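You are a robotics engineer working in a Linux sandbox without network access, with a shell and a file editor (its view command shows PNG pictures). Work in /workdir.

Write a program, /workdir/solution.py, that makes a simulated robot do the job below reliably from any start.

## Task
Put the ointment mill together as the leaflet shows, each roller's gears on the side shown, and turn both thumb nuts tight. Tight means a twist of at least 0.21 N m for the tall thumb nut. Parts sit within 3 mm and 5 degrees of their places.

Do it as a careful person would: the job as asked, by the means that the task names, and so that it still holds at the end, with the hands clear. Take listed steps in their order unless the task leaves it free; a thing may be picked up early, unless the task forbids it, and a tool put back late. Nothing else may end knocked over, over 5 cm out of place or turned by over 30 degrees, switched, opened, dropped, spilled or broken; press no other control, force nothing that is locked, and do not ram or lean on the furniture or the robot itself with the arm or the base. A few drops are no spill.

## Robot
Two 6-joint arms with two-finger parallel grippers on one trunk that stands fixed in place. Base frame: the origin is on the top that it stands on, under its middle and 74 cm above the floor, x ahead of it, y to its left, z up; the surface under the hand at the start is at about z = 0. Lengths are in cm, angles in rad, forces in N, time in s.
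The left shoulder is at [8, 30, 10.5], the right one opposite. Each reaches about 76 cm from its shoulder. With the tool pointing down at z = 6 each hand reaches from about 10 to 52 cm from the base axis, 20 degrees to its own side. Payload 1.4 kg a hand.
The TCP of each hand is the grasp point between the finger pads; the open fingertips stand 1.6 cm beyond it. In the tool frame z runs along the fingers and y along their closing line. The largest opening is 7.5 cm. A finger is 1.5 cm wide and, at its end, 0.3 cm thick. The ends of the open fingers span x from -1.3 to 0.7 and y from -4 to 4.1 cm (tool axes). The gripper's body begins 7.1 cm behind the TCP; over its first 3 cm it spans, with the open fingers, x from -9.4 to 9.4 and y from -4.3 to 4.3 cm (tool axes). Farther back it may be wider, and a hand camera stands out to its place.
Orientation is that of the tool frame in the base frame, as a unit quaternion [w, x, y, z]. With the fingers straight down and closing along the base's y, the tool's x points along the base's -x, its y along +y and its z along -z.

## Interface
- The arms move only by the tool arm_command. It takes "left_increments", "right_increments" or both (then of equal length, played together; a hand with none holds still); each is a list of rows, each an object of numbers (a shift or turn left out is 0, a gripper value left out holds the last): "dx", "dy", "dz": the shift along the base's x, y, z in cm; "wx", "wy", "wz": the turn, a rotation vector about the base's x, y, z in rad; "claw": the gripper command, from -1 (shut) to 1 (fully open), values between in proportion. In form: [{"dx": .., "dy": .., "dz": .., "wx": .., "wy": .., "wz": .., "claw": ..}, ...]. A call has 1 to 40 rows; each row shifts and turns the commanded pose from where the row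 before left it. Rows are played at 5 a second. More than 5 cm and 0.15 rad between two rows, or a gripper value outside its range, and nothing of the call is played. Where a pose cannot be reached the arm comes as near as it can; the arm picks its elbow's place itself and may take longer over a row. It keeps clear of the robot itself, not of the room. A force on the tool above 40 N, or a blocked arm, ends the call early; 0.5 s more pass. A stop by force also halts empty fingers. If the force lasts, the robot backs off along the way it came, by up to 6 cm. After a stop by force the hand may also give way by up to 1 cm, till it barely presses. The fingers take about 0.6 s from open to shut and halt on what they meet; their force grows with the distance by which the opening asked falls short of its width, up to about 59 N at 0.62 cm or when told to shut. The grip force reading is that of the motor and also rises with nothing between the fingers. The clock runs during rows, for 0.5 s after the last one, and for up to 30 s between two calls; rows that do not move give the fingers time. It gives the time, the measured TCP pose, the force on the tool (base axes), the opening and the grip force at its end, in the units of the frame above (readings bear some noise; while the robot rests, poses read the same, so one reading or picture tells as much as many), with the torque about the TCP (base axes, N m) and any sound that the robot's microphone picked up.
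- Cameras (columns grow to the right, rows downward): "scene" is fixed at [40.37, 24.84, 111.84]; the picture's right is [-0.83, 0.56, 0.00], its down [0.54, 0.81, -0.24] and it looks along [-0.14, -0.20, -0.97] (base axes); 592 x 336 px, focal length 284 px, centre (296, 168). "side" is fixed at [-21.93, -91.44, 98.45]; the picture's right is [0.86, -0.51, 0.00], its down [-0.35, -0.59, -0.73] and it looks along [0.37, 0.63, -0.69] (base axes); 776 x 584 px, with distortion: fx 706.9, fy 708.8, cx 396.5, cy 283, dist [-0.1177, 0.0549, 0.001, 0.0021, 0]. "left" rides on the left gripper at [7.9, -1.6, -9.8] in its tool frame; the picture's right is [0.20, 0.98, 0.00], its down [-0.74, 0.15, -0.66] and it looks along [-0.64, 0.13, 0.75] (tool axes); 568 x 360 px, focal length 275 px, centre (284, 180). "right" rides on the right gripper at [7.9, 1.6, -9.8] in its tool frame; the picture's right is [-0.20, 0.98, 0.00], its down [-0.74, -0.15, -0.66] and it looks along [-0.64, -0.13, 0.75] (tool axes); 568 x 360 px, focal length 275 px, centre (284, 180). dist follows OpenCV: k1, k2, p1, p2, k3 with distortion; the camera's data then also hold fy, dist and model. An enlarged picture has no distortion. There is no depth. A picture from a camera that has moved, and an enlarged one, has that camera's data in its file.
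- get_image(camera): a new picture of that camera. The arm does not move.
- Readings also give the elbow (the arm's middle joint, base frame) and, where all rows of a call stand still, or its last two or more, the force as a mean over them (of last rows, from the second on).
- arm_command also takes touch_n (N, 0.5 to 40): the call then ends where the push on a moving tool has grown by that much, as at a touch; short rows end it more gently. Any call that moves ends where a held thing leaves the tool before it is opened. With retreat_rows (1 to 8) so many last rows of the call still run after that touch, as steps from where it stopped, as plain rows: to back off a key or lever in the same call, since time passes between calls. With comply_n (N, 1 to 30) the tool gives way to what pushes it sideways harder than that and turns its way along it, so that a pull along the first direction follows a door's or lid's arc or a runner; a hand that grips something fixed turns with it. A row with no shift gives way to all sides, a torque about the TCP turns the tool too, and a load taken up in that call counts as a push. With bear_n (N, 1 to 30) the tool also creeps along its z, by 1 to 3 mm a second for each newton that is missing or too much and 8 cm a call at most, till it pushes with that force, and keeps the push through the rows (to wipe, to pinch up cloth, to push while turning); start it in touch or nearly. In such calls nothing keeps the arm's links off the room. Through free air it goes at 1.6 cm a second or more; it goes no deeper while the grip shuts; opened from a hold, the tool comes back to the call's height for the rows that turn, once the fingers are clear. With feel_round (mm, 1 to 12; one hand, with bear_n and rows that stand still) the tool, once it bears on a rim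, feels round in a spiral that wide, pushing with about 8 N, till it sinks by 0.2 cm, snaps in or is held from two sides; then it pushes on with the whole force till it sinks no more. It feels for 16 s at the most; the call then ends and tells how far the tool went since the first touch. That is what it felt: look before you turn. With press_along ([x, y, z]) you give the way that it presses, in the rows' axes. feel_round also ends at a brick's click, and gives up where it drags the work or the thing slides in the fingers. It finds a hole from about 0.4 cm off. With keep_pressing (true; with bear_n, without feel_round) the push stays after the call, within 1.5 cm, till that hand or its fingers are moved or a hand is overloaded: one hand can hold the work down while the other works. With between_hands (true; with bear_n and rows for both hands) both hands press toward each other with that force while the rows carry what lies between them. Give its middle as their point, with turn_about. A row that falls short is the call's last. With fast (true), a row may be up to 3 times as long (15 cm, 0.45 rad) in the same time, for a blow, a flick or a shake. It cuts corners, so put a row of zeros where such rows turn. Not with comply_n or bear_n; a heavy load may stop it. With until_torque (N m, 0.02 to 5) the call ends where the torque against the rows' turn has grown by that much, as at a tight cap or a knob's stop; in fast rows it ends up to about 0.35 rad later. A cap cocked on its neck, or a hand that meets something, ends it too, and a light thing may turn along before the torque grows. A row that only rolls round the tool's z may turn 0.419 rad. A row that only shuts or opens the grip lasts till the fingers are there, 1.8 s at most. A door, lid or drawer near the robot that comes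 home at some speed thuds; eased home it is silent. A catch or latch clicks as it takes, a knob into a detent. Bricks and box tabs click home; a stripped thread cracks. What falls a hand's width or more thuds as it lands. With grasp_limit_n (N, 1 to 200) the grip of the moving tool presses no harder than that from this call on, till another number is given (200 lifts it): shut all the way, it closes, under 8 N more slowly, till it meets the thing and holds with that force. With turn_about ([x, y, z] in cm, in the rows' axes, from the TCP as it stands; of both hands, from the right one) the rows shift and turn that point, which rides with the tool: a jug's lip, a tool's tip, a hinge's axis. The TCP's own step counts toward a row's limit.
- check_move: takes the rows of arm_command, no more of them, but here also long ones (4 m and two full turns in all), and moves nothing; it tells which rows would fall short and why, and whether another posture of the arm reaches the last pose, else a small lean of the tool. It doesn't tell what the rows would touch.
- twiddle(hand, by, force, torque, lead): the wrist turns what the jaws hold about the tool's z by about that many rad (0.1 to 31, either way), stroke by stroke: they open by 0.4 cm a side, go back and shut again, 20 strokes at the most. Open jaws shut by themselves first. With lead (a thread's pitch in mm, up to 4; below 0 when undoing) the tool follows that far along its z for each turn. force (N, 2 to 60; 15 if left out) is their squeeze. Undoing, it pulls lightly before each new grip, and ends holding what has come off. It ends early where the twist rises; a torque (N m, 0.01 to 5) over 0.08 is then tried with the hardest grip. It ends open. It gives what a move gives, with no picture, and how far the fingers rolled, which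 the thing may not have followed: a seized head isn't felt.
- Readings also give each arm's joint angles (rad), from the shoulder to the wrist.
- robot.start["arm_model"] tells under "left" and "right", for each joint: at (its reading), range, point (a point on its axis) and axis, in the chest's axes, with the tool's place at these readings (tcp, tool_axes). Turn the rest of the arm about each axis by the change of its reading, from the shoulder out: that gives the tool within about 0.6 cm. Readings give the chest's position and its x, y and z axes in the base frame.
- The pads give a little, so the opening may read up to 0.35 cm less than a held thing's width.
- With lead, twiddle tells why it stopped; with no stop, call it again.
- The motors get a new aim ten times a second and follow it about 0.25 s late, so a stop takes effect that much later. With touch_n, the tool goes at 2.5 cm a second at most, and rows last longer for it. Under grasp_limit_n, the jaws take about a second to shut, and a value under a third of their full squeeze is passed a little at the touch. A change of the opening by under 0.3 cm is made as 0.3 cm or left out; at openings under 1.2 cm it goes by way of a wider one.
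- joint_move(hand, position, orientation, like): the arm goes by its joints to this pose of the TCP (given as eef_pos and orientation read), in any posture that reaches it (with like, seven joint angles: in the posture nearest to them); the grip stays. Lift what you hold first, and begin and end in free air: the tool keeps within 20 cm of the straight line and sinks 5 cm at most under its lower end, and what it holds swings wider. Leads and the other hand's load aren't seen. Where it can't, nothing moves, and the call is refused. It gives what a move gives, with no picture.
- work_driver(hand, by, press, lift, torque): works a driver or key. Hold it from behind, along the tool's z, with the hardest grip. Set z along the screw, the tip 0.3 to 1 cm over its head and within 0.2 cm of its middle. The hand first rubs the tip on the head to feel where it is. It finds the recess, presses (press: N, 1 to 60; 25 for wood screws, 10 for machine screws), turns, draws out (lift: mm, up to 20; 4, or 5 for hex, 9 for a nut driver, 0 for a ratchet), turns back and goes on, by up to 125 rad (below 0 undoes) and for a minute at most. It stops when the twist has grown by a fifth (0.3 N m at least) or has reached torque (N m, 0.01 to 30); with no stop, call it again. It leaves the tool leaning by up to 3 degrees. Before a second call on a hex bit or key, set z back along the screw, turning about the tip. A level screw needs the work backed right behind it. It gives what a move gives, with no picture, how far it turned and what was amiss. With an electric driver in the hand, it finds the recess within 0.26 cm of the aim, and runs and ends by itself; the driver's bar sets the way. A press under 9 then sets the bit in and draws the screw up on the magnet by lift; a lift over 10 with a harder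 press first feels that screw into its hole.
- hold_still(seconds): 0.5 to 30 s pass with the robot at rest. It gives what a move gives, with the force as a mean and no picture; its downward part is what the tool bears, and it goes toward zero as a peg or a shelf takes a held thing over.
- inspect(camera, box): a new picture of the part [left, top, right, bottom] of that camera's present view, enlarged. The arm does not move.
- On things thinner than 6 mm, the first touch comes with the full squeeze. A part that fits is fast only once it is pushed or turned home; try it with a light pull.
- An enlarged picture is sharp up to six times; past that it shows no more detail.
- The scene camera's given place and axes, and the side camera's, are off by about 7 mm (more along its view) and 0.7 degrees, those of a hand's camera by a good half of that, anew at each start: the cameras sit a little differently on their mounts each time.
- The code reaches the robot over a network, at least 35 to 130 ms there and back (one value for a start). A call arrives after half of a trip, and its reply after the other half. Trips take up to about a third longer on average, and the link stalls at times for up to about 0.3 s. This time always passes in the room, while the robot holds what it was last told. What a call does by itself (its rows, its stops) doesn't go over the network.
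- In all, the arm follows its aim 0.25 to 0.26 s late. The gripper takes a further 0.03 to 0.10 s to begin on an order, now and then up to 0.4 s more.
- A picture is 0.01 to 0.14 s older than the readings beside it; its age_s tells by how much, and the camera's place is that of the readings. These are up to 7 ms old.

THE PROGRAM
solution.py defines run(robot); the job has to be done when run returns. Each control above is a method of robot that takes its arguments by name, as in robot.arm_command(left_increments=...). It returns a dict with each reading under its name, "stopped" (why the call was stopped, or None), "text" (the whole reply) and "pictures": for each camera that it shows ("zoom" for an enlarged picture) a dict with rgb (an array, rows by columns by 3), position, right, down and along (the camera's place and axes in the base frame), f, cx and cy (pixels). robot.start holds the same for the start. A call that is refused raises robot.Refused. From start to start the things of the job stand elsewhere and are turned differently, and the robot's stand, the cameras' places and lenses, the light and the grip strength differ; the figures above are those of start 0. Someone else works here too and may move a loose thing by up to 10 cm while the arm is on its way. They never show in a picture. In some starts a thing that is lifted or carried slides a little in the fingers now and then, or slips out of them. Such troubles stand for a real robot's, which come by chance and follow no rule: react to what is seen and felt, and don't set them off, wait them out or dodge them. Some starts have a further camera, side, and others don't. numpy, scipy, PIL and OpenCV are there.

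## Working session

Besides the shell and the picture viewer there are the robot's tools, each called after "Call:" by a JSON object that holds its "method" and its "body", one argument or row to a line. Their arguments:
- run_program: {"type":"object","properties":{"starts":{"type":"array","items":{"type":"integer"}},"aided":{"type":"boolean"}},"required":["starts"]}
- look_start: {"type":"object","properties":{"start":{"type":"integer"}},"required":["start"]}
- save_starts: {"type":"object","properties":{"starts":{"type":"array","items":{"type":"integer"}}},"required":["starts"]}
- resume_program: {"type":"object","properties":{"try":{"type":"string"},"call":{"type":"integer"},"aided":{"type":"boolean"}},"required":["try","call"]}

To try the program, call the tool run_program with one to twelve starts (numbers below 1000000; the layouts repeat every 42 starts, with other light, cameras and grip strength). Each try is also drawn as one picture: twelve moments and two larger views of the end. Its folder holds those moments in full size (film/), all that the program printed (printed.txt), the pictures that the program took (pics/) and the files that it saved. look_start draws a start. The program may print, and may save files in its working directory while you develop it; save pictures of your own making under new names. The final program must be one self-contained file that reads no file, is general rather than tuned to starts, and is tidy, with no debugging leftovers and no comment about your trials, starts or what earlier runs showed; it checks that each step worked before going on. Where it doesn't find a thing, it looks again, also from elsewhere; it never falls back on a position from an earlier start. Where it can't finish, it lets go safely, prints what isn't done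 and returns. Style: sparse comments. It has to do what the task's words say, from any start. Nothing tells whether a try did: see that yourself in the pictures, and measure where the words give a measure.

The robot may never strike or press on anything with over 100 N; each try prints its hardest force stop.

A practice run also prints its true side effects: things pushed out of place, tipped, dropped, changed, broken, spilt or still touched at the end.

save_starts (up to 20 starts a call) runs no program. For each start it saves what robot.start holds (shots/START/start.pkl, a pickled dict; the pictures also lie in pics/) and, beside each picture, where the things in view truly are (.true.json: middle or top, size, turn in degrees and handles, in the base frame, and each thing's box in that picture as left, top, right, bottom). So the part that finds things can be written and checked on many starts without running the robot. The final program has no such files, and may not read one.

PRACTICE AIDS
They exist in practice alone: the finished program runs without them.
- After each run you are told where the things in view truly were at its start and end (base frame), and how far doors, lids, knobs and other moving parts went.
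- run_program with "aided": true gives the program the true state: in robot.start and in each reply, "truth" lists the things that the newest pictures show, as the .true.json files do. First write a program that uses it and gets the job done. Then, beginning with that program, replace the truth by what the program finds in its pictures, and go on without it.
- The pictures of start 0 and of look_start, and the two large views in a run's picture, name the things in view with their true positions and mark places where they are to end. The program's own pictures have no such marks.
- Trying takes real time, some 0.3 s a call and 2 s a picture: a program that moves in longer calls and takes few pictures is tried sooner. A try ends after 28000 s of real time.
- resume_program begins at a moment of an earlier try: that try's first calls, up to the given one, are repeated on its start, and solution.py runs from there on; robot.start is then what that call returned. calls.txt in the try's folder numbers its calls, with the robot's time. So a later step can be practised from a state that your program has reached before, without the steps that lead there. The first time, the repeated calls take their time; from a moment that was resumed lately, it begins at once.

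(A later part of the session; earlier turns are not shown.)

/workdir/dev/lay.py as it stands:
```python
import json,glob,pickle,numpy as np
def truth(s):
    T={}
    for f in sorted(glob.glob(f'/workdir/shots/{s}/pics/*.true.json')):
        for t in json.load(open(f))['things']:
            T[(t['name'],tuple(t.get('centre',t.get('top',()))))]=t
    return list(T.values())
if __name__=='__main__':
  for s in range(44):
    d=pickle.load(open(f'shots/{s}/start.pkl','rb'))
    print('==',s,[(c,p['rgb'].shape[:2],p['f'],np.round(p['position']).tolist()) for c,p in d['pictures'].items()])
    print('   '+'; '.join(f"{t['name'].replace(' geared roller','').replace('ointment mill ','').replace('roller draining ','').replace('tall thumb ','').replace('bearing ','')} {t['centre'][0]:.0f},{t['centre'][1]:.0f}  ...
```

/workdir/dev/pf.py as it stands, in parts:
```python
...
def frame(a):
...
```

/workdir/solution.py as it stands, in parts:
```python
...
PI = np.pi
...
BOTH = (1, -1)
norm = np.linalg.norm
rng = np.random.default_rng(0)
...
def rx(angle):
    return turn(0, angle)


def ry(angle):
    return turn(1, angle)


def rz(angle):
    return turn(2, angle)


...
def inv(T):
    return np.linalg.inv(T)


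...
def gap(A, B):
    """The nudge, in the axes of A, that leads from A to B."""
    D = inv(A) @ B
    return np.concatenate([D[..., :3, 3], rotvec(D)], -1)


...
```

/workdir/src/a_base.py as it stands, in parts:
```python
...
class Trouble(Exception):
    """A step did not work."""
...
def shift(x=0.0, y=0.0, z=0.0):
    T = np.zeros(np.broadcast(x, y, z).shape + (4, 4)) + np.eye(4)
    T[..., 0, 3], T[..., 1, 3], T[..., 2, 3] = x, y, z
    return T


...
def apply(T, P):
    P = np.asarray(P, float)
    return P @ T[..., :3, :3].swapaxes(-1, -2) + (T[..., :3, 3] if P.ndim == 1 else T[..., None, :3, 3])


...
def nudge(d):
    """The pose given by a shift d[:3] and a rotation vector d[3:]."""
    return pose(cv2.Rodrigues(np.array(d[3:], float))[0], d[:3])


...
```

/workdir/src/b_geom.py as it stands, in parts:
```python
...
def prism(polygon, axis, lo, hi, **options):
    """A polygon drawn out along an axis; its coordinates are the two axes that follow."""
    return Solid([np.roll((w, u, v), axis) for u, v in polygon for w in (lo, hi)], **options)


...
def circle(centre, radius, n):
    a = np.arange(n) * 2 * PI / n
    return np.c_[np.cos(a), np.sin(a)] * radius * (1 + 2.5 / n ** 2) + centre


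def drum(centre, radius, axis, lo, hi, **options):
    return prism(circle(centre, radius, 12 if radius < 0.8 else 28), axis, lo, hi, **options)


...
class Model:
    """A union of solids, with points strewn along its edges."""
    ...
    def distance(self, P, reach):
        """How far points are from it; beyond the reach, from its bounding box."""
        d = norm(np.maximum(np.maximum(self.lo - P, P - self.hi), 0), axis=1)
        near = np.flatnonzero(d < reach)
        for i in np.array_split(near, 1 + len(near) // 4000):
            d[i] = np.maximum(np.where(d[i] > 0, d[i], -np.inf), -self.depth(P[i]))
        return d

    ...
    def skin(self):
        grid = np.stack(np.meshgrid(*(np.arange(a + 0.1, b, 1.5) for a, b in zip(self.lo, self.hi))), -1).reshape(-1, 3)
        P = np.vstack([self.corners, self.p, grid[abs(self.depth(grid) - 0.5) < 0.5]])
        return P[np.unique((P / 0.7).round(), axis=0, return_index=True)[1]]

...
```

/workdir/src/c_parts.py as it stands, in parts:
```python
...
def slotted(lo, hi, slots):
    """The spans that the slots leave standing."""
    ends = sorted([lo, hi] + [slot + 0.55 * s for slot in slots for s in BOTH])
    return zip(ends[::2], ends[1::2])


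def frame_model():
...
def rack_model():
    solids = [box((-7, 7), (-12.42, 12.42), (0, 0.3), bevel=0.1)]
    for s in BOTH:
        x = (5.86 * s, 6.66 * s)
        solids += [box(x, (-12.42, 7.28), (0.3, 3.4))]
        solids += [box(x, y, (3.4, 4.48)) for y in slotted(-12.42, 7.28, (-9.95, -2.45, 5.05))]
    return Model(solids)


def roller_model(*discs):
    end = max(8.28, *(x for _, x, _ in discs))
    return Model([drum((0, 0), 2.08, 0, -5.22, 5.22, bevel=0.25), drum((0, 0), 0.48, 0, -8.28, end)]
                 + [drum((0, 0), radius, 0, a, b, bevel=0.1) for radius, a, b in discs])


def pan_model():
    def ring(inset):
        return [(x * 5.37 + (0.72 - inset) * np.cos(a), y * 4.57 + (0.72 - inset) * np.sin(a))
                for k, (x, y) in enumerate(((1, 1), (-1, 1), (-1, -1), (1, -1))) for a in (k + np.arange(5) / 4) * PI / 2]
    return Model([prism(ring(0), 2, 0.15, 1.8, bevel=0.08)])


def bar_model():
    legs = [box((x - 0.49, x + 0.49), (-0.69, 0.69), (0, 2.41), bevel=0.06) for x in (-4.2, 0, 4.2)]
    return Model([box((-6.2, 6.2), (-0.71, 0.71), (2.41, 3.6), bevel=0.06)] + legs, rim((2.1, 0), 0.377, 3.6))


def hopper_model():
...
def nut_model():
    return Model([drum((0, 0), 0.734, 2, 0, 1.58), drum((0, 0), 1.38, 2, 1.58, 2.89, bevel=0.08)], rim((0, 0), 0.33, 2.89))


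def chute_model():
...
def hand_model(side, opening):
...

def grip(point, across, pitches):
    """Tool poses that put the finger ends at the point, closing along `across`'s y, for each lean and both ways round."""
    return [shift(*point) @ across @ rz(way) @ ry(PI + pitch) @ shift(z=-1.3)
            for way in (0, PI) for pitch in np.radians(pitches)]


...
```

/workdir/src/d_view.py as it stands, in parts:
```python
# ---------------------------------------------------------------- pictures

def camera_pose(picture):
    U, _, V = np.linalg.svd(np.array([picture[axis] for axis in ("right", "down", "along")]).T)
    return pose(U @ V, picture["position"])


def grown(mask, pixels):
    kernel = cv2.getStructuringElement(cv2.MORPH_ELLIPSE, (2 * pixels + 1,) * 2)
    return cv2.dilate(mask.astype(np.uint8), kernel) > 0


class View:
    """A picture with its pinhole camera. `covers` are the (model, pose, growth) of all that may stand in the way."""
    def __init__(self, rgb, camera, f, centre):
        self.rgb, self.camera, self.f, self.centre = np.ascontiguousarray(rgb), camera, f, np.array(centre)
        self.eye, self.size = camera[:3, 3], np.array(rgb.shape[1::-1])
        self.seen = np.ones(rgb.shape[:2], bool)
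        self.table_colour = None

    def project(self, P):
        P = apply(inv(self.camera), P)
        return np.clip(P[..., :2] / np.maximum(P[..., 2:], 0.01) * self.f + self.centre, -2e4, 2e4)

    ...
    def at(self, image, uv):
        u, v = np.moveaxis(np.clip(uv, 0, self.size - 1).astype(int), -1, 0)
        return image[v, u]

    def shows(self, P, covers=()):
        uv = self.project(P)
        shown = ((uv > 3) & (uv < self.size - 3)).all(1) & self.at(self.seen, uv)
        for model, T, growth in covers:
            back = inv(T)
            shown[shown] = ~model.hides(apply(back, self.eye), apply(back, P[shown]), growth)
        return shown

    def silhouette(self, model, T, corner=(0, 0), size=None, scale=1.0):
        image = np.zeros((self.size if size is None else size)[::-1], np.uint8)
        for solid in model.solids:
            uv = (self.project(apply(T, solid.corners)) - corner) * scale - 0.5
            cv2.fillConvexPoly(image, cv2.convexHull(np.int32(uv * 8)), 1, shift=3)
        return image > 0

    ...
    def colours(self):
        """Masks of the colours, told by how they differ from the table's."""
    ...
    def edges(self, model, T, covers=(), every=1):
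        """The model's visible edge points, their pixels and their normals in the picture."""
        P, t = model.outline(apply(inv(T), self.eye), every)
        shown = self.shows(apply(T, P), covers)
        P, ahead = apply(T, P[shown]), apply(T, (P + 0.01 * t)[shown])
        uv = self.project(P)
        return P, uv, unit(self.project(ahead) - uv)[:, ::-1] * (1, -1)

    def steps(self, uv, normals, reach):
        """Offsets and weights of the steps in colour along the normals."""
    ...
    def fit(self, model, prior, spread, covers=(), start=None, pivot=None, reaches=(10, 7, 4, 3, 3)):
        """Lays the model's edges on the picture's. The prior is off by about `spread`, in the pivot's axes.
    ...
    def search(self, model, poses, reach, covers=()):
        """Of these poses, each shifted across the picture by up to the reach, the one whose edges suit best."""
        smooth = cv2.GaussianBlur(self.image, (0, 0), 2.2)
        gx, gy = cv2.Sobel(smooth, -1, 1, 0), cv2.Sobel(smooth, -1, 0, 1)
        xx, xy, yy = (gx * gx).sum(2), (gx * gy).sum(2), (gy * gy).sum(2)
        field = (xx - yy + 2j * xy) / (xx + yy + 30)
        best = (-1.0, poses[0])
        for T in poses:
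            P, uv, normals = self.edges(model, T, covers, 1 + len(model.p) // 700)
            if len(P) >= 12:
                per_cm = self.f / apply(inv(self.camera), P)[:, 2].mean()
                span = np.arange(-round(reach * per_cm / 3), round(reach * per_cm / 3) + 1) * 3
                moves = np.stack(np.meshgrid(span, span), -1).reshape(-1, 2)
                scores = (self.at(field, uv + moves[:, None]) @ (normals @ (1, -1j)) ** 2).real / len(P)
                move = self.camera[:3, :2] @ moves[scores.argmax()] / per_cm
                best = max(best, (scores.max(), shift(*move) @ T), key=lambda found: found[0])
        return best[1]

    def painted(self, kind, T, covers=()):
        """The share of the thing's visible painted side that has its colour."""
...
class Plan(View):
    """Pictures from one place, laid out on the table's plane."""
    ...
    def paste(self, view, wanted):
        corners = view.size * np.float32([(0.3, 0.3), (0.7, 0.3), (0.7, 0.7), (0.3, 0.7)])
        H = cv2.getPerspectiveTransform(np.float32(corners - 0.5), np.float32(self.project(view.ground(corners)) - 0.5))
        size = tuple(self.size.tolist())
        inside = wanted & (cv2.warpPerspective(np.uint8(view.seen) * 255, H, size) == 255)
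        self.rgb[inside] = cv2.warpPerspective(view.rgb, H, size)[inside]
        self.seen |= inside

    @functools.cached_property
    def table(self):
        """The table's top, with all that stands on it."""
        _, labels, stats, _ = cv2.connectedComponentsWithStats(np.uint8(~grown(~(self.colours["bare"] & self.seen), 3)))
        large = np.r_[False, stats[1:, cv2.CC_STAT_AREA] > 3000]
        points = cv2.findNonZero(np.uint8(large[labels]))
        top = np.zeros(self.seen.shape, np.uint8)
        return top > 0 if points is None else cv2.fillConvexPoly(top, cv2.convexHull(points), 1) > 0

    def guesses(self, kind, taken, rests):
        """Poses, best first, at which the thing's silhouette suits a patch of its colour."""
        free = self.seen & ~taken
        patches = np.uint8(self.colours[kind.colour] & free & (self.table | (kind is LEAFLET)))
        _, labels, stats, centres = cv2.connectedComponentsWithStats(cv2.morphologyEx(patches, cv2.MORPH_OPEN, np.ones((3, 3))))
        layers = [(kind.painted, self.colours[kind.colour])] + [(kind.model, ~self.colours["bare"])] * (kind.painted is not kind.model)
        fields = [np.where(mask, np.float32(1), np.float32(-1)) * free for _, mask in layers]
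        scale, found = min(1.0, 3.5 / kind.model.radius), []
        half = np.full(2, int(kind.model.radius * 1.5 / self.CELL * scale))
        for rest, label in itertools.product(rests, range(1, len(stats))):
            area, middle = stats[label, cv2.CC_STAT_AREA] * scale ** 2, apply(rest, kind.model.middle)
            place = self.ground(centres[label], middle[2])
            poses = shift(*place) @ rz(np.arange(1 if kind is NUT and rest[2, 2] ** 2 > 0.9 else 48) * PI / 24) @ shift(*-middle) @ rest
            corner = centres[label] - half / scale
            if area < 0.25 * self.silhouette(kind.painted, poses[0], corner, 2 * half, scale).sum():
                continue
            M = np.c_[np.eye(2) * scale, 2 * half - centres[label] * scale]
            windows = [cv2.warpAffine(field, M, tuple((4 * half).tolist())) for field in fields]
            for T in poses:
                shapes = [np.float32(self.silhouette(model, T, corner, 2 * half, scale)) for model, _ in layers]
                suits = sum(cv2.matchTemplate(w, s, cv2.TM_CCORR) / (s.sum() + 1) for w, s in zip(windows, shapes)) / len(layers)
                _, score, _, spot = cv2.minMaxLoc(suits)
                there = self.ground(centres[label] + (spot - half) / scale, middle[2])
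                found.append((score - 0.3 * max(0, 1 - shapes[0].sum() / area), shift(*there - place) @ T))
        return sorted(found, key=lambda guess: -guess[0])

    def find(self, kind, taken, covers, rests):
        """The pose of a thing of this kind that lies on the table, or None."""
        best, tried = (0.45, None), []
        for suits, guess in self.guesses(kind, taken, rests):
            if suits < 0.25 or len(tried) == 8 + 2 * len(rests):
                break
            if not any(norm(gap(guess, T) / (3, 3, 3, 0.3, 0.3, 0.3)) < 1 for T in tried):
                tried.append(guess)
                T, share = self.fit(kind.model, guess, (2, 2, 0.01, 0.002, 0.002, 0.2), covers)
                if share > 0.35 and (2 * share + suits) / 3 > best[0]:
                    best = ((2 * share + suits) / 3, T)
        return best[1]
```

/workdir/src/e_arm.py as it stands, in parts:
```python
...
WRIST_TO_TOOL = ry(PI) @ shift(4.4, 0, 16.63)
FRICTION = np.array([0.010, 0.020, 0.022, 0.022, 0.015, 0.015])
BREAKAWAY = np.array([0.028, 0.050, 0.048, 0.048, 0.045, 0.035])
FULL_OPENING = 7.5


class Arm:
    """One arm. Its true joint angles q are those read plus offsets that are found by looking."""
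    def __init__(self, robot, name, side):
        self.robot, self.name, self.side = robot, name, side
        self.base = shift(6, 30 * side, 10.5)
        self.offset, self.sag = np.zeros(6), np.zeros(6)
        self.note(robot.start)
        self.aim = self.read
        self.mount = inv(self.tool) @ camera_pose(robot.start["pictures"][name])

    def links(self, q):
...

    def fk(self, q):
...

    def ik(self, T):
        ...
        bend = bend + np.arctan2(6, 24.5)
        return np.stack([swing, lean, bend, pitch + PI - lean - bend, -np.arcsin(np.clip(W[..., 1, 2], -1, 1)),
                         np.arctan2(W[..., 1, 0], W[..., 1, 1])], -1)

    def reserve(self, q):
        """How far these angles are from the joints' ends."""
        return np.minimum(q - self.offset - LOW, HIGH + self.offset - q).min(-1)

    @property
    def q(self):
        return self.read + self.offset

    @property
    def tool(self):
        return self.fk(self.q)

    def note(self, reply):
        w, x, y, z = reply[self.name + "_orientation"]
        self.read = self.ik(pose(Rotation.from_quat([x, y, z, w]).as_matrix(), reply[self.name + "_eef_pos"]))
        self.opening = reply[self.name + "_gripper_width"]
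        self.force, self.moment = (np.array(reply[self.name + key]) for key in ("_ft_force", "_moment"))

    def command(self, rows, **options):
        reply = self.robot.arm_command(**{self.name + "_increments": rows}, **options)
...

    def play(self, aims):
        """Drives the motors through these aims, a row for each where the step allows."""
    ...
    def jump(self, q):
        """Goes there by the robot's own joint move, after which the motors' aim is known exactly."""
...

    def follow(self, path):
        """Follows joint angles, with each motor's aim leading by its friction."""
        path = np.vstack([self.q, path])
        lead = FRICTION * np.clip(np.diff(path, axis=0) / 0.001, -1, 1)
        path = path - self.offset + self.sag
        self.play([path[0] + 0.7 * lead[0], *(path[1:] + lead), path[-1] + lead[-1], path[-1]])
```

```bash
cd /workdir && python3 - <<'E'
s=open('src/c_parts.py').read()
i=s.index('def grip(')
s=s[:i]+'''def grips_at(points, across, pitches, bite):
    """Tool poses that close along `across`'s y, with the finger ends `bite` past each point, both ways round."""
    return [shift(*point) @ across @ rz(way) @ ry(PI + pitch) @ shift(z=bite - 1.6)
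            for point in points for way in HALVES for pitch in np.radians(pitches)]


class Kind:
    """A sort of thing: its shape and colour, its symmetries, how it may lie and how it may be held."""

    def __init__(self, name, model, colour, turns=None, rests=(), grips=(), width=0.0, slack=2.0, plain=0):
        self.name, self.model, self.colour, self.width, self.slack = name, model, colour, width, slack
        self.painted = Model(model.solids[plain:]) if plain else model
        self.turns = np.eye(4)[None] if turns is None else turns
        self.rests = [np.eye(4)] + [shift(z=-apply(T, model.corners)[:, 2].min()) @ T for T in rests]
        self.grips = np.array(grips)


def roller(colour, *discs):
    return Kind(colour + " roller", roller_model(*discs), colour, rx(ALL_ROUND), width=4.15, slack=1.7, plain=2,
                grips=grips_at([(0, 0, 0)], rz(0), range(-50, 11, 10), 0.6))


HALVES, ALL_ROUND, PITCHES = np.array([0, PI]), np.arange(24) * PI / 12, range(-50, 21, 10)
CRADLES = [shift(0, y, 3.9) for y in (-9.95, -2.45, 5.05)]
FRAME = Kind("frame", frame_model(), "blue")
LEAFLET = Kind("leaflet", Model([prism([(0, -9.65), (0, 9.65), (26.5, 4.6)], 1, -21, 21)]), "pale")
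RACK = Kind("rack", rack_model(), "pale")
FULL_RACK = Kind("rack", Model(RACK.model.solids + [drum(T[1:3, 3], 2.08, 0, -5.22, 5.22, bevel=0.25) for T in CRADLES]), "pale")
RED = roller("red", (2.62, -8.16, -7.24), (3.17, 8.87, 10.09))
YELLOW = roller("yellow", (1.63, -8.16, -7.24), (2.62, 7.24, 8.16))
GREEN = roller("green", (1.63, 7.24, 8.16))
ROLLERS = (RED, YELLOW, GREEN)
PAN = Kind("drip pan", pan_model(), "pale", rz(HALVES), width=0.15, slack=1.6,
           grips=grips_at([(-6, y, 1.2) for y in (-2, 0, 2)], rz(PI / 2), PITCHES, 0.5))
BAR = Kind("bearing bar", bar_model(), "yellow", width=1.4, grips=grips_at([(0, 0, 3.1)], rz(0), PITCHES, 0.35))
HOPPER = Kind("hopper", hopper_model(), "pale", rz(HALVES), width=4.4, grips=grips_at([(0, 0, 2.4)], rz(PI / 2), PITCHES, 1.0))
NUT = Kind("thumb nut", nut_model(), "black", rz(ALL_ROUND), width=2.75, slack=2.4,
           grips=grips_at([(0, 0, 2.35)], rz(0), PITCHES, 0.5)[:len(PITCHES)])
CHUTE = Kind("chute", chute_model(), "pale", width=0.6, slack=1.8,
             grips=grips_at([(0.2, 4.9 * s, 5.3) for s in BOTH], rz(0), PITCHES, 0.6))
LOOSE = (*ROLLERS, PAN, CHUTE, HOPPER, BAR, BAR, NUT, NUT)


'''
s=s.replace('slotted(-12.42, 7.28, (-9.95, -2.45, 5.05))','slotted(-12.42, 7.28, [T[1, 3] for T in CRADLES])')
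open('src/c_parts.py','w').write(s)

s=open('src/d_view.py').read()
s=s.replace('''            for T in poses:
                shapes =''','''            turned = []
            for T in poses:
                shapes =''')
s=s.replace('''                found.append((score - 0.3 * max(0, 1 - shapes[0].sum() / area), shift(*there - place) @ T))
''','''                turned.append((score - 0.5 * max(0, 1 - shapes[0].sum() / area), shift(*there - place) @ T))
            scores = np.array([score for score, _ in turned])
            peaks = np.flatnonzero(scores >= np.max([np.roll(scores, k) for k in range(-3, 4)], axis=0))
            found += [turned[i] for i in sorted(peaks, key=lambda i: -scores[i])[:4]]
''')
i=s.index("        best, tried = (0.45")
s=s[:i]+'''        best = (0.5, None)
        for suits, guess in self.guesses(kind, taken, rests)[:8 + 4 * len(rests)]:
            T, share = self.fit(kind.model, guess, (2, 2, 0.01, 0.002, 0.002, 0.2), covers)
            if share > 0.35 and (share + suits) / 2 > best[0]:
                best = ((share + suits) / 2, T)
        return best[1]


'''
open('src/d_view.py','w').write(s)

s=open('src/e_arm.py').read()
s=s.replace('''FRICTION = np.array([0.010, 0.020, 0.022, 0.022, 0.015, 0.015])
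BREAKAWAY = np.array([0.028, 0.050, 0.048, 0.048, 0.045, 0.035])
FULL_OPENING = 7.5
''','''FRICTION = np.array([0.010, 0.015, 0.019, 0.023, 0.016, 0.016])
LEAST_STEP = np.array([0.003, 0.007, 0.010, 0.005, 0.006, 0.004])
STEP_SCATTER = np.array([0.002, 0.004, 0.006, 0.003, 0.002, 0.002])
FULL_OPENING = 7.5
LINKS = [Model([box((-3.5, 3.5), (-4.5, 4.5), (-3, 30))]), Model([box((-3.5, 28), (-4.5, 4.5), (-3, 9.5))]),
         Model([box((-4, 4), (-4, 4), (-10.5, 3.5))])]
''')
s=s.replace('''        self.base = shift(6, 30 * side, 10.5)
        self.offset, self.sag = np.zeros(6), np.zeros(6)
''','''        self.base = self.nominal_base = shift(6, 30 * side, 10.5)
        self.offset, self.sag = np.zeros(6), np.array([0, -0.005, -0.003, 0, 0, 0])
        self.stiction = {way: FRICTION + 0.005 for way in BOTH}
        self.load = self.hold = None
''')
s=s.replace('''    def note(self''','''    @property
    def hand(self):
        return hand_model(self.side, round(max(self.opening, 0) * 5) / 5)

    def body(self):
        return list(zip(LINKS + [self.hand[0]], self.links(self.q)))

    def note(self''')
i=s.index('    def follow(')
s=s[:i]+'''    def follow(self, path):
        """Follows joint angles, with each motor's aim leading by its friction."""
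        path = np.vstack([self.q, path])
        lead = FRICTION * np.clip(np.diff(path, axis=0) / 0.001, -1, 1)
        path = path - self.offset + self.sag
        self.play([path[0] + 0.7 * lead[0], *(path[1:] + lead), path[-1] + lead[-1], path[-1]])

    def line(self, goal, step=0.8):
        """Moves the tool straight to the goal."""
        d = gap(self.tool, goal)
        n = int(max(norm(d[:3]), 20 * norm(d[3:])) / step) + 1
        path = self.ik(np.array([self.tool @ nudge(d * (i + 1) / n) for i in range(n)]))
        if self.reserve(path).min() < -0.03:
            raise Trouble(f"the {self.name} arm does not reach there")
        self.follow(path)

    def pulse(self, step):
        """Makes the joints slip by a small step, and learns how hard each sticks."""
        before, way = self.read, np.sign(step)
        centre = before + self.sag + step
        lead = way * np.where(way > 0, self.stiction[1], self.stiction[-1])
        self.play([centre + lead, centre + lead, centre])
        short = np.clip((step - self.read + before) * way, -0.008, 0.008)
        for s in BOTH:
            self.stiction[s] = np.clip(self.stiction[s] + 0.6 * short * (way == s), 0.4 * FRICTION, 2 * FRICTION + 0.01)

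    def trim(self, goal, points, tolerance, coast=False, tries=10):
        """Pulses joints till these points of the tool are within the tolerance, along the base's axes, of the goal.

        With coast, the goal lies lower and is to be reached later by the shoulder alone."""
        def miss(q):
            T = self.fk(q)
            off = (apply(T, points) - apply(goal, points)) / tolerance
            return np.c_[off.reshape(len(q), -1), gap(goal, T)[:, 3:] / 0.04]

        joints = (0, 3, 4, 5) if coast else range(6)
        for attempt in range(tries + 1):
            rows = miss(self.q + np.vstack([np.zeros(6), np.eye(6) * 1e-4]))
            off, J = rows[0], (rows[1:] - rows[0]).T / 1e-4
            if coast:
                heights = np.arange(len(points)) * 3 + 2
                off, J = (x - np.multiply.outer(J[:, 1], x[heights].sum(0) / J[heights, 1].sum()) for x in (off, J))
            if abs(off).max() < 1 + 0.5 * attempt / tries or attempt == tries:
                return attempt
            options = []
            for used in (list(c) for n in range(1, 7) for c in itertools.combinations(joints, n)):
                step, d = np.zeros(6), np.linalg.lstsq(J[:, used], -off, rcond=None)[0]
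                step[used] = np.sign(d) * np.clip(abs(d), LEAST_STEP[used], 0.06)
                options.append((norm(off + J @ step) ** 2 + norm(J[:, used] * STEP_SCATTER[used]) ** 2, step))
            self.pulse(min(options, key=lambda option: option[0])[1])

    def dip(self, depth):
        """Lowers the tool by the shoulder alone, while friction holds the other joints."""
        angle = depth / (norm(self.tool[:2, 3] - self.base[:2, 3]) - 2)
        angles = [*np.linspace(0, angle, 4) + FRICTION[1], angle + FRICTION[1], angle]
        self.play(self.read + self.sag + np.outer(angles, np.eye(6)[1]))

    def claw(self, opening):
        self.command([{"claw": float(np.clip(2 * opening / FULL_OPENING - 1, -1, 1))}, {"dx": 0.0}])

    def rest(self):
        self.note(self.robot.hold_still(seconds=0.5))


'''
open('src/e_arm.py','w').write(s)
E
cat > src/f_bench.py <<'E'
# ---------------------------------------------------------------- the bench: what is where, and ways round it

STANCES = [np.array(q) for q in ((2.0, -0.2, 1.5, 1.4, 0, 0), (0.1, 0.1, 1.15, 1.4, 0, 0), (1.0, 0.35, 0.85, 1.4, 0, 0))]
FIXTURES = Model([drum((0, 0), 6.5, 2, 0, 8), box((-12, 3.5), (-3.5, 3.5), (0, 60))]
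                 + [solid for s in BOTH for solid in (box((2, 10), (19.5 * s, 40.5 * s), (0, 1)), drum((6, 30 * s), 5.5, 2, 0, 13))])
WALL_X = 69.5


class Thing:
    def __init__(self, kind, T):
        self.kind, self.model, self.T = kind, kind.model, T
        self.fitted = False


class Bench:
    def __init__(self, robot):
        self.robot = robot
        self.arms = [Arm(robot, "left", 1), Arm(robot, "right", -1)]
        self.things, self.frame, self.plan = [], None, None
        self.scene_shift = np.eye(4)
        self.table_colours = {}

    def standing(self, *ignored):
        held = [arm.load for arm in self.arms]
        return [thing for thing in self.things if thing not in held and thing not in ignored]

    def clearance(self, arm, q, opening=None, ignored=None, coarse=False):
        """The least room round the arm, for each row of joint angles. The coarse check also takes in the load."""
        hand = arm.hand[0] if opening is None else hand_model(arm.side, round(opening, 1))[0]
        points = hand.skin[::3 if coarse else 1]
        spare = np.minimum(0.07 * norm(points[:, ::2] - (0, 1.6), axis=1), 0.7)
        if coarse and arm.load:
            load = apply(arm.hold, arm.load.model.skin[::2])
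            points, spare = np.vstack([points, load]), np.r_[spare, np.zeros(len(load))]
        frames = arm.links(q)
        P = np.concatenate([apply(frames[3], points)] + [apply(T, link.skin[::12]) for link, T in zip(LINKS[1:], frames[1:])], 1)
        spare = np.r_[spare, np.zeros(P.shape[1] - len(spare))]
        room = np.minimum(P[..., 2], WALL_X - P[..., 0])
        upper = LINKS[0].distance(apply(inv(frames[0]), P[:, :len(points)]).reshape(-1, 3), 0).reshape(len(P), -1)
        room[:, :len(points)] = np.minimum(room[:, :len(points)], upper)
        P, room = P.reshape(-1, 3), room.ravel()
        other = self.arms[arm is self.arms[0]]
        for model, T in [(t.model, t.T) for t in self.standing(ignored)] + [(FIXTURES, np.eye(4))] + other.body():
            corners = apply(T, model.corners)
            near = np.flatnonzero(P[:, 2] < corners[:, 2].max() + 3)
            near = near[((P[near] > corners.min(0) - 3) & (P[near] < corners.max(0) + 3)).all(1)]
            if len(near):
                room[near] = np.minimum(room[near], model.distance(apply(inv(T), P[near]), 3))
        return np.minimum((room.reshape(len(q), -1) - spare).min(1), 2.3)

    def route(self, arm, goal):
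        """Rows of joint angles that lead to the goal, clear of everything and well over the table."""
        ends = np.array([arm.q, goal])
        at_ends, tips = self.clearance(arm, ends, coarse=True), arm.fk(ends)[:, :3, 3]
        low = apply(arm.hold, arm.load.model.corners) if arm.load else np.array([(0, y, 1.6) for y in (-4, 4)])
        floors = apply(arm.fk(ends), low)[..., 2].min(1)

        def free(q):
            T = arm.fk(q)
            away = norm(T[:, None, :3, 3] - tips, axis=2)
            fine = (arm.reserve(q) > min(0, arm.reserve(ends).min()) - 0.01) & (T[:, 2, 3] < 48)
            fine &= apply(T, low)[..., 2].min(1) > np.minimum((floors - 0.3 + 0.5 * away).min(1), 8)
            if fine.any():
                fine[fine] = self.clearance(arm, q[fine], coarse=True) > np.minimum((at_ends - 0.25 + 0.2 * away[fine]).min(1), 2)
            return fine

        weights = np.array([40, 40, 35, 25, 20, 15])
        size = rng.uniform(0.1, 1, (500, 1, 1)) ** 1.5
        along = np.sort(rng.uniform(-0.25, 1.25, (500, 2, 1)).clip(0, 1), axis=1)
        detours = ends[0] + along * (goal - ends[0]) + size * rng.normal((0, -0.55, 0, 0, 0, 0), (0.12, 0.2, 0.3, 0.3, 0.2, 0.3), (500, 2, 6))
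        routes = [ends] + [np.vstack([ends[0], via, goal]) for via in detours]
        for corners in sorted(routes, key=lambda c: norm(np.diff(c, axis=0) * weights, axis=1).sum()):
            marks = np.r_[0, np.cumsum(norm(np.diff(corners, axis=0) * weights, axis=1))]
            stops = [0.0]
            while stops[-1] < marks[-1] or len(stops) < 2:
                stops.append(stops[-1] + min(3.2, 0.9 + 0.35 * min(stops[-1], marks[-1] - stops[-1])))
            path = np.array([np.interp(stops, marks, angles) for angles in corners.T]).T
            if free(corners).all() and free(path[1::4]).all() and free(path).all():
                return path[1:]
        raise Trouble(f"the {arm.name} arm finds no free way")

    def travel(self, arm, goal):
        other = self.arms[arm is self.arms[0]]
        self.stand(other)
        arm.follow(self.route(arm, goal))

    def stand(self, arm, stance=STANCES[0]):
        goal = stance * (arm.side, 1, 1, 1, 1, 1) + arm.offset
        if abs(goal - arm.q).max() > 0.1:
            arm.base = arm.nominal_base
            arm.follow(self.route(arm, goal))
            arm.jump(goal)

    # ------------------------------------------------------------ looking from above

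    def photograph(self, plan):
        """Adds to the plan what the scene camera now sees of the table and the plan still lacks."""
        picture = self.robot.start["pictures"]["scene"]
        whole = View(picture["rgb"], self.scene_shift @ camera_pose(picture), picture["f"], (picture["cx"], picture["cy"]))
        plan = plan or Plan(whole.eye)
        bodies = [(FIXTURES, np.eye(4))] + [part for arm in self.arms for part in arm.body()]
        wanted = ~plan.seen & ~grown(np.any([plan.silhouette(*part) for part in bodies], axis=0), 9)
        ground = plan.ground(np.argwhere(wanted[::8, ::8])[:, ::-1] * 8.0)
        uv = whole.project(ground[(ground[:, 0] > 5) & (ground[:, 0] < 73) & (abs(ground[:, 1]) < 75)])
        uv = uv[((uv > 1) & (uv < whole.size - 1)).all(1)]
        tile = whole.size / max(1.0, plan.f / whole.f)
        for centre in np.unique(uv // (tile - 2), axis=0) * (tile - 2) + tile / 2 - 1:
            corner = np.clip(centre - tile / 2, 0, whole.size - tile - 0.01)
            zoom = self.robot.inspect(camera="scene", box=np.r_[corner, corner + tile].clip(0).tolist())["pictures"]["zoom"]
            plan.paste(View(zoom["rgb"], whole.camera, zoom["f"], (zoom["cx"], zoom["cy"])), wanted)
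        middle = np.s_[100:500:4, 250:950:4]
        plan.table_colour = np.median(plan.rgb[middle][plan.seen[middle]], axis=0)
        return plan

    def identify(self, plan):
        """Finds all that stands on the table, and gives the kinds that are missing."""
        self.things = [t for t in self.things if t.fitted or t.kind in (FRAME, LEAFLET, RACK)]
        missing = [FRAME, LEAFLET, RACK, *LOOSE]
        for thing in self.things:
            missing.remove(thing.kind)

        def taken(margin):
            return grown(np.any([~plan.seen & False] + [plan.silhouette(t.model, t.T) for t in self.things], axis=0), margin)

        for kind in list(missing):
            covers = [(t.model, t.T, 0) for t in self.things]
            T = self.in_rack(plan, kind, covers) if kind in ROLLERS else None
            if T is None:
                T = plan.find(FULL_RACK if kind is RACK else kind, taken(3), covers, kind.rests)
            if T is not None:
                self.things.append(Thing(kind, T))
                missing.remove(kind)
        self.frame = next((t for t in self.things if t.kind is FRAME), None)
        strange = ~grown(plan.colours["bare"] | taken(8) | ~plan.seen | ~plan.table, 8)
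        for contour in cv2.findContours(np.uint8(strange), cv2.RETR_EXTERNAL, cv2.CHAIN_APPROX_SIMPLE)[0]:
            centre, size, angle = cv2.minAreaRect(np.float32(plan.ground(contour[:, 0])[:, :2]))
            x, y = np.array(size) / 2 + 1
            if max(x, y) < 12:
                lump = Model([box((-x, x), (-y, y), (0, min(14, 2.5 * min(x, y))))])
                self.things.append(Thing(Kind("other thing", lump, None), shift(*centre) @ rz(np.radians(angle))))
        return missing

    def in_rack(self, plan, kind, covers):
        places = [t.T @ cradle @ rz(way) for t in self.things if t.kind is RACK for cradle in CRADLES for way in HALVES]
        shares = [plan.painted(kind, T) for T in places]
        return places[np.argmax(shares)] if places and max(shares) > 0.55 else None

    def survey(self):
        plan = None
        for stance in STANCES:
            for arm in self.arms:
                self.stand(arm, stance)
            self.plan = plan = self.photograph(plan)
            missing = self.identify(plan)
            if not missing:
                break
        return missing

    # ------------------------------------------------------------ looking from the hands

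    def look(self, arm):
        arm.rest()
        picture = self.robot.get_image(camera=arm.name)["pictures"][arm.name]
        view = View(picture["rgb"], arm.tool @ arm.mount, picture["f"], (picture["cx"], picture["cy"]))
        ground = view.ground(np.stack(np.meshgrid(*(np.arange(8.0, n, 16) for n in view.size)), -1).reshape(-1, 2))
        ground = ground[self.plan.shows(ground) & self.plan.at(self.plan.colours["bare"], self.plan.project(ground))]
        ground = ground[view.shows(ground, self.covers(arm))]
        if len(ground) > 60:
            self.table_colours[arm] = np.median(view.at(view.rgb, view.project(ground)), axis=0)
        view.table_colour = self.table_colours.get(arm, self.plan.table_colour)
        return view

    def covers(self, arm, *ignored):
        near = [t for t in self.standing(*ignored) if norm(t.T[:2, 3] - arm.tool[:2, 3]) < 30 and t.kind.colour]
        load = [(arm.load.model, arm.tool @ arm.hold, 0.15)] if arm.load and arm.load not in ignored else []
        return [(arm.hand[1], arm.tool, 0.2)] + load + [(t.model, t.T, 0.0) for t in near]

    def viewpoints(self, arm, target, near, far):
        """Joint angles at which the hand's camera has the target clear of the fingers."""
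        def some(lo, hi):
            return rng.uniform(lo, hi, 3000)

        camera = (shift(*target) @ rz(some(-PI, PI)) @ rx(PI + some(0, 0.8)) @ shift(z=-some(near, far))
                  @ rz(some(-PI, PI)) @ ry(some(-0.2, 0.2)) @ rx(-0.27))
        q = arm.ik(camera @ inv(arm.mount))
        q = q[(arm.reserve(q) > 0.08) & (abs(q[:, 4]) < 0.9) & (q[:, 3] > -0.3)][:120]
        return q[self.clearance(arm, q, coarse=True) > 2] if len(q) else q

    def calibrate(self):
        """Finds the joints' offsets, the cameras' seats and the frame's place from views of the frame."""
        start, middle = self.frame.T, shift(*FRAME.model.middle)
        mounts, sights = [arm.mount for arm in self.arms], []
        spread = np.r_[1.5, 1.5, 0.015, 2 * ([0.02] * 3 + [0.05] * 3 + [0.3] * 3 + [0.006] * 3)]

        def misfit(x):
            self.frame.T = start @ shift(x[0], x[1]) @ rz(x[2])
            for arm, mount, own in zip(self.arms, mounts, x[3:].reshape(2, 12)):
                arm.offset, arm.mount = own[:6], mount @ nudge(own[6:])
            gaps = [gap(self.frame.T @ middle, arm.fk(read + arm.offset) @ arm.mount @ seen @ middle) for arm, read, seen in sights]
            return np.r_[x / spread / 3, (np.array(gaps) / ([0.25] * 3 + [0.012] * 3)).ravel()]

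        for arm in self.arms:
            places = self.viewpoints(arm, apply(start, (0, 0, 5)), 20, 36)
            lowest = apply(arm.fk(places), arm.hand[0].corners)[..., 2].min(1)
            visited = []
            for _ in range(11):
                novelty = norm((places[:, None] - visited) * (2, 2, 2, 1.5, 1.5, 0.6), axis=2).min(1) if visited else lowest
                best = np.argmax(novelty * (lowest > (18 if len(visited) > 1 else 20)))
                self.travel(arm, places[best])
                lowest[best] = 0
                view, covers = self.look(arm), self.covers(arm, self.frame)
                loose = 1.0 if len(visited) < 2 else 0.3
                guess = view.search(FRAME.model, self.frame.T @ rz(np.linspace(-0.12, 0.12, 5) * loose), 6 * loose, covers)
                T, share = view.fit(FRAME.model, guess, [2] * 3 + [0.08] * 3, covers, reaches=(14, 12, 10, 7, 5, 4, 3, 3))
                if share > 0.55:
                    visited.append(arm.q)
                    sights.append((arm, arm.read, inv(view.camera) @ T))
                    misfit(least_squares(misfit, np.zeros(27), x_scale=spread, loss="soft_l1").x)
                if len(visited) == 7:
                    break
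            if len(visited) < 4:
                raise Trouble(f"the {arm.name} hand's camera does not make out the frame")
        self.scene_shift = shift(*self.frame.T[:2, 3] - start[:2, 3])
        for thing in self.standing(self.frame):
            thing.T = self.scene_shift @ thing.T

    def anchor(self, arm, view):
        """Corrects the arm's place by where its camera sees the frame."""
        T, share = view.fit(FRAME.model, self.frame.T, [0.4] * 3 + [0.012] * 3, self.covers(arm, self.frame))
        if share < 0.4:
            raise Trouble("the frame does not show where it should")
        correction = self.frame.T @ inv(T)
        arm.base, view.camera = correction @ arm.base, correction @ view.camera


E
python3 - <<'E'
s=open('/workdir/src/d_view.py').read()
s=s.replace('''        self.eye, self.size = camera[:3, 3], np.array(rgb.shape[1::-1])
''','''        self.size = np.array(rgb.shape[1::-1])
''').replace('''    def project(self, P):''','''    @property
    def eye(self):
        return self.camera[:3, 3]

    def project(self, P):''').replace('''        self.seen |= inside
''','''        self.seen |= inside
        for stale in ("colours", "image", "table"):
            vars(self).pop(stale, None)
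''')
open('/workdir/src/d_view.py','w').write(s)
E
python3 - <<'E'
import sys; sys.path.insert(0,'/workdir/dev')
from lay import truth
import collections
print(collections.Counter((t['name'],tuple(t['size'])) for s in range(42) for t in truth(s)))
E
```

```text
Counter({('bearing bar', (1.4, 12.4, 3.6)): 84, ('tall thumb nut', (2.8, 2.7, 2.9)): 84, ('drip pan', (10.6, 12.2, 1.8)): 42, ('outlet chute', (14.8, 5.8, 6.6)): 42, ('feed hopper', (14.8, 4.4, 3.8)): 42, ('red geared roller', (18.4, 6.4, 6.4)): 42, ('yellow geared roller', (16.6, 5.1, 5.1)): 42, ('green geared roller', (16.6, 4.1, 4.1)): 42, ('roller draining rack', (14.0, 24.9, 4.5)): 42, ('ointment mill frame', (17.0, 20.2, 14.3)): 42, ('leaflet', (42.0, 19.3, 26.5)): 34, ('batch label box', (10.0, 6.0, 5.0)): 31, ('cream base tub', (11.2, 10.9, 14.0)): 11})
```

```bash
cd /workdir && cat > dev/harness.py <<'E'
# ================================================================ dev harness
import pickle as _pk, time as _tm, os as _os, glob as _gl, json as _js, traceback as _tb
np.set_printoptions(precision=2,suppress=True,linewidth=200)
_L=open('log.txt','w'); _S=dict(clock=0,calls=0,n=0,truth={},wr=[],bench=None)
CFG=globals().get('CFG',{})
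def log(*a): _L.write(f"{_S['clock']:.0f}#{_S['calls']} "+' '.join(' '.join(map(str,a)).split()).replace('[ ','[')+'\n'); _L.flush()
_print=print
def print(*a): log('PRINT',*a); _print(*a)
class _Proxy:
    def __init__(s,r): s._r=r; s.start=r.start; s.Refused=r.Refused
    def __getattr__(s,k):
        f=getattr(s._r,k)
        def g(**kw):
            r=f(**kw); _S['calls']+=1; _S['clock']=r.get('clock',_S['clock']); _S['reply']=r
            if r.get('truth'): _S['truth']=r['truth']
            if r.get('stopped'): log('STOPPED',r['stopped'])
            for key in r:
                if key not in('stopped','text','taken','truth','pictures','clock') and not key.startswith(('left_','right_','chest')): log('KEY',key,r[key])
            return r
        return g
def _wrap(cls,name):
    def deco(f):
        old=getattr(cls,name,None)
        if old: setattr(cls,name,lambda s,*a,**k:f(old,s,*a,**k))
    return deco
def _name(model): return next((k.name for k in (FRAME,RACK,LEAFLET,*LOOSE) if k.model is model),'?')
def _dots(im,view,model,T,covers,k=1,good=(0,255,0)):
    P,uv,n=view.edges(model,T,covers)
    if len(P)<1: return 0
    o,w=view.steps(uv,n,3); ok=((abs(o)<1.2)&(w>.3)).any(1)
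    for q,g in zip(uv,ok): cv2.circle(im,tuple(int(v) for v in (q*k-.5)*16),12,good if g else (0,0,255),-1,cv2.LINE_AA,4)
    return len(P)
@_wrap(View,'fit')
def _f(old,s,model,prior,spread,covers=(),*a,**k):
    T,share=old(s,model,prior,spread,covers,*a,**k)
    if type(s) is View:
        if not hasattr(s,'im'): _S['n']+=1; s.no=_S['n']; s.im=((cv2.resize(s.rgb[...,::-1],None,fx=1.5,fy=1.5,interpolation=cv2.INTER_CUBIC)/255)**.7*255).astype(np.uint8)
        n=_dots(s.im,s,model,T,covers,1.5,(0,255,0) if model is FRAME.model else (255,255,0)); cv2.imwrite(f'v{s.no:03d}.jpg',s.im[::-1,::-1])
        m=shift(*apply(prior,model.middle)); d=gap(m,T@inv(prior)@m)
        log(f'  fit v{s.no} {_name(model)} q{share*100:.0f} n{n}',d[:3],np.round(d[3:]*1e3).astype(int))
    return T,share
@_wrap(Arm,'trim')
def _f(old,s,goal,points,*a,**k):
    e=lambda:(apply(s.tool,points)-apply(goal,points)).mean(0); e0=e(); n=old(s,goal,points,*a,**k); log('  trim',k,e0,'->',e(),n); return n
@_wrap(Arm,'follow')
def _f(old,s,path,*a,**k):
    old(s,path,*a,**k); log('  follow',s.name[0],len(path),s.tool[:3,3].round(1),'err',(s.tool-s.fk(path[-1]))[:3,3],np.round((s.q-path[-1])*1e3).astype(int),'w',s.opening)
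@_wrap(Arm,'command')
def _f(old,s,*a,**k):
    r=old(s,*a,**k); _S['wr'].append((_S['clock'],s.name,s.aim,s.read,s.force,s.moment,s.load and s.load.kind.name)); return r
def _yaw(T): return np.degrees(np.arctan2(T[1,0],T[0,0]))
def _cmp(b):
    out=[]
    for t in b.things:
        key={'red roller':'red g','yellow roller':'yellow','green roller':'green'}.get(t.kind.name,t.kind.name)
        tr=[u for u in b.robot.start.get('truth',[]) if key in u['name']]; c=apply(t.T,t.model.middle)
        if tr: u=min(tr,key=lambda u:norm(c-u['centre'])); out.append(f"{key}{(c-u['centre'])[:2].round(1)}{(_yaw(t.T)-u['yaw']+45)%90-45:.0f}")
        else: out.append(f'{key}@{c[:2].round(1)}{_yaw(t.T):.0f}')
    return ' '.join(out)
@_wrap(Bench,'identify')
def _f(old,s,plan,*a,**k):
    t0=_tm.process_time(); r=old(s,plan,*a,**k); im=plan.rgb[...,::-1].copy(); _S['n']+=1
    _pk.dump((plan.eye,cv2.imencode('.png',plan.rgb)[1],np.packbits(plan.seen),plan.table_colour),open(f"plan{_S['n']:03d}.pkl",'wb'))
    for t in s.things: _dots(im,plan,t.model,t.T,())
    cv2.imwrite(f"v{_S['n']:03d}.jpg",im); log('identify v%d'%_S['n'],f'{_tm.process_time()-t0:.0f}s missing',[k.name for k in r],_cmp(s)); return r
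@_wrap(Bench,'route')
def _f(old,s,*a,**k):
    t0=_tm.process_time()
    try: return old(s,*a,**k)
    finally:
        if _tm.process_time()-t0>1: log('  route time',round(_tm.process_time()-t0,1))
@_wrap(Bench,'calibrate')
def _f(old,s):
    m=[a.mount for a in s.arms]; old(s)
    for a,x in zip(s.arms,m): log('calib',np.round(a.offset*1e3),gap(x,a.mount)*[1,1,1,1e3,1e3,1e3])
    log(_cmp(s))
class _P(_pk.Pickler):
    def persistent_id(s,o):
        for k,v in _NAMED.items():
            if o is v: return k
        if isinstance(o,type) and globals().get(o.__name__) is o: return 'cls:'+o.__name__
class _U(_pk.Unpickler):
    def persistent_load(s,k): return globals()[k[4:]] if k.startswith('cls:') else _NAMED[k]
_NAMED={k:v for k,v in globals().items() if isinstance(v,Kind)}
_NAMED.update({k+'.m':v.model for k,v in list(_NAMED.items())})
def checkpoint(b,tag):
    keep={k:vars(b.plan).pop(k) for k in('colours','image','table') if k in vars(b.plan)}
    _P(open(f"ck_{_S['clock']}.pkl",'wb')).dump((b,b.robot.start,_S['calls'],_S['n'],_S['reply'].get('left_eef_pos'),_S['reply'].get('right_eef_pos'))); vars(b.plan).update(keep)
    log('CHECKPOINT',tag,f'cpu {_tm.process_time():.0f}')
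_run=globals().get('run')
def run(robot):
    r=_NAMED['robot']=_Proxy(robot); b=None
    if robot.start.get('clock',1)>0:
        c=robot.start['clock']
        for f in sorted(_gl.glob('/workdir/runs/*/ck_*.pkl'),key=lambda f:abs(float(f.split('ck_')[1][:-4])-c)):
            b,r.start,_S['calls'],_S['n'],pl,pr=_U(open(f,'rb')).load()
            if norm(np.r_[pl,pr]-np.r_[robot.start['left_eef_pos'],robot.start['right_eef_pos']])<.5: break
        log('resumed',f,c); _S['clock']=c; _S['reply']=robot.start
    try: main(r,b)
    except BaseException: log(_tb.format_exc()[-1500:]); _print(_tb.format_exc()[-400:])
    finally:
        _pk.dump(_S['wr'],open('wr.pkl','wb')); log('END cpu',round(_tm.process_time()),'rss',__import__('resource').getrusage(0).ru_maxrss//1000)
E
cat > dev/x1.py <<'E'
def main(robot,b):
    b=Bench(robot)
    for arm in b.arms: arm.jump(np.r_[arm.q[0],STANCES[0][1:]])
    b.survey(); b.calibrate()
    for arm in b.arms: b.stand(arm)
    arm.rest(); checkpoint(b,'calibrated')
E
cat > mk.sh <<'E'
#!/bin/bash
cd /workdir; cat src/*.py dev/harness.py dev/$1.py > solution.py; python3 -m py_compile solution.py
E
chmod +x mk.sh; ./mk.sh x1
```

```text
(no output)
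```

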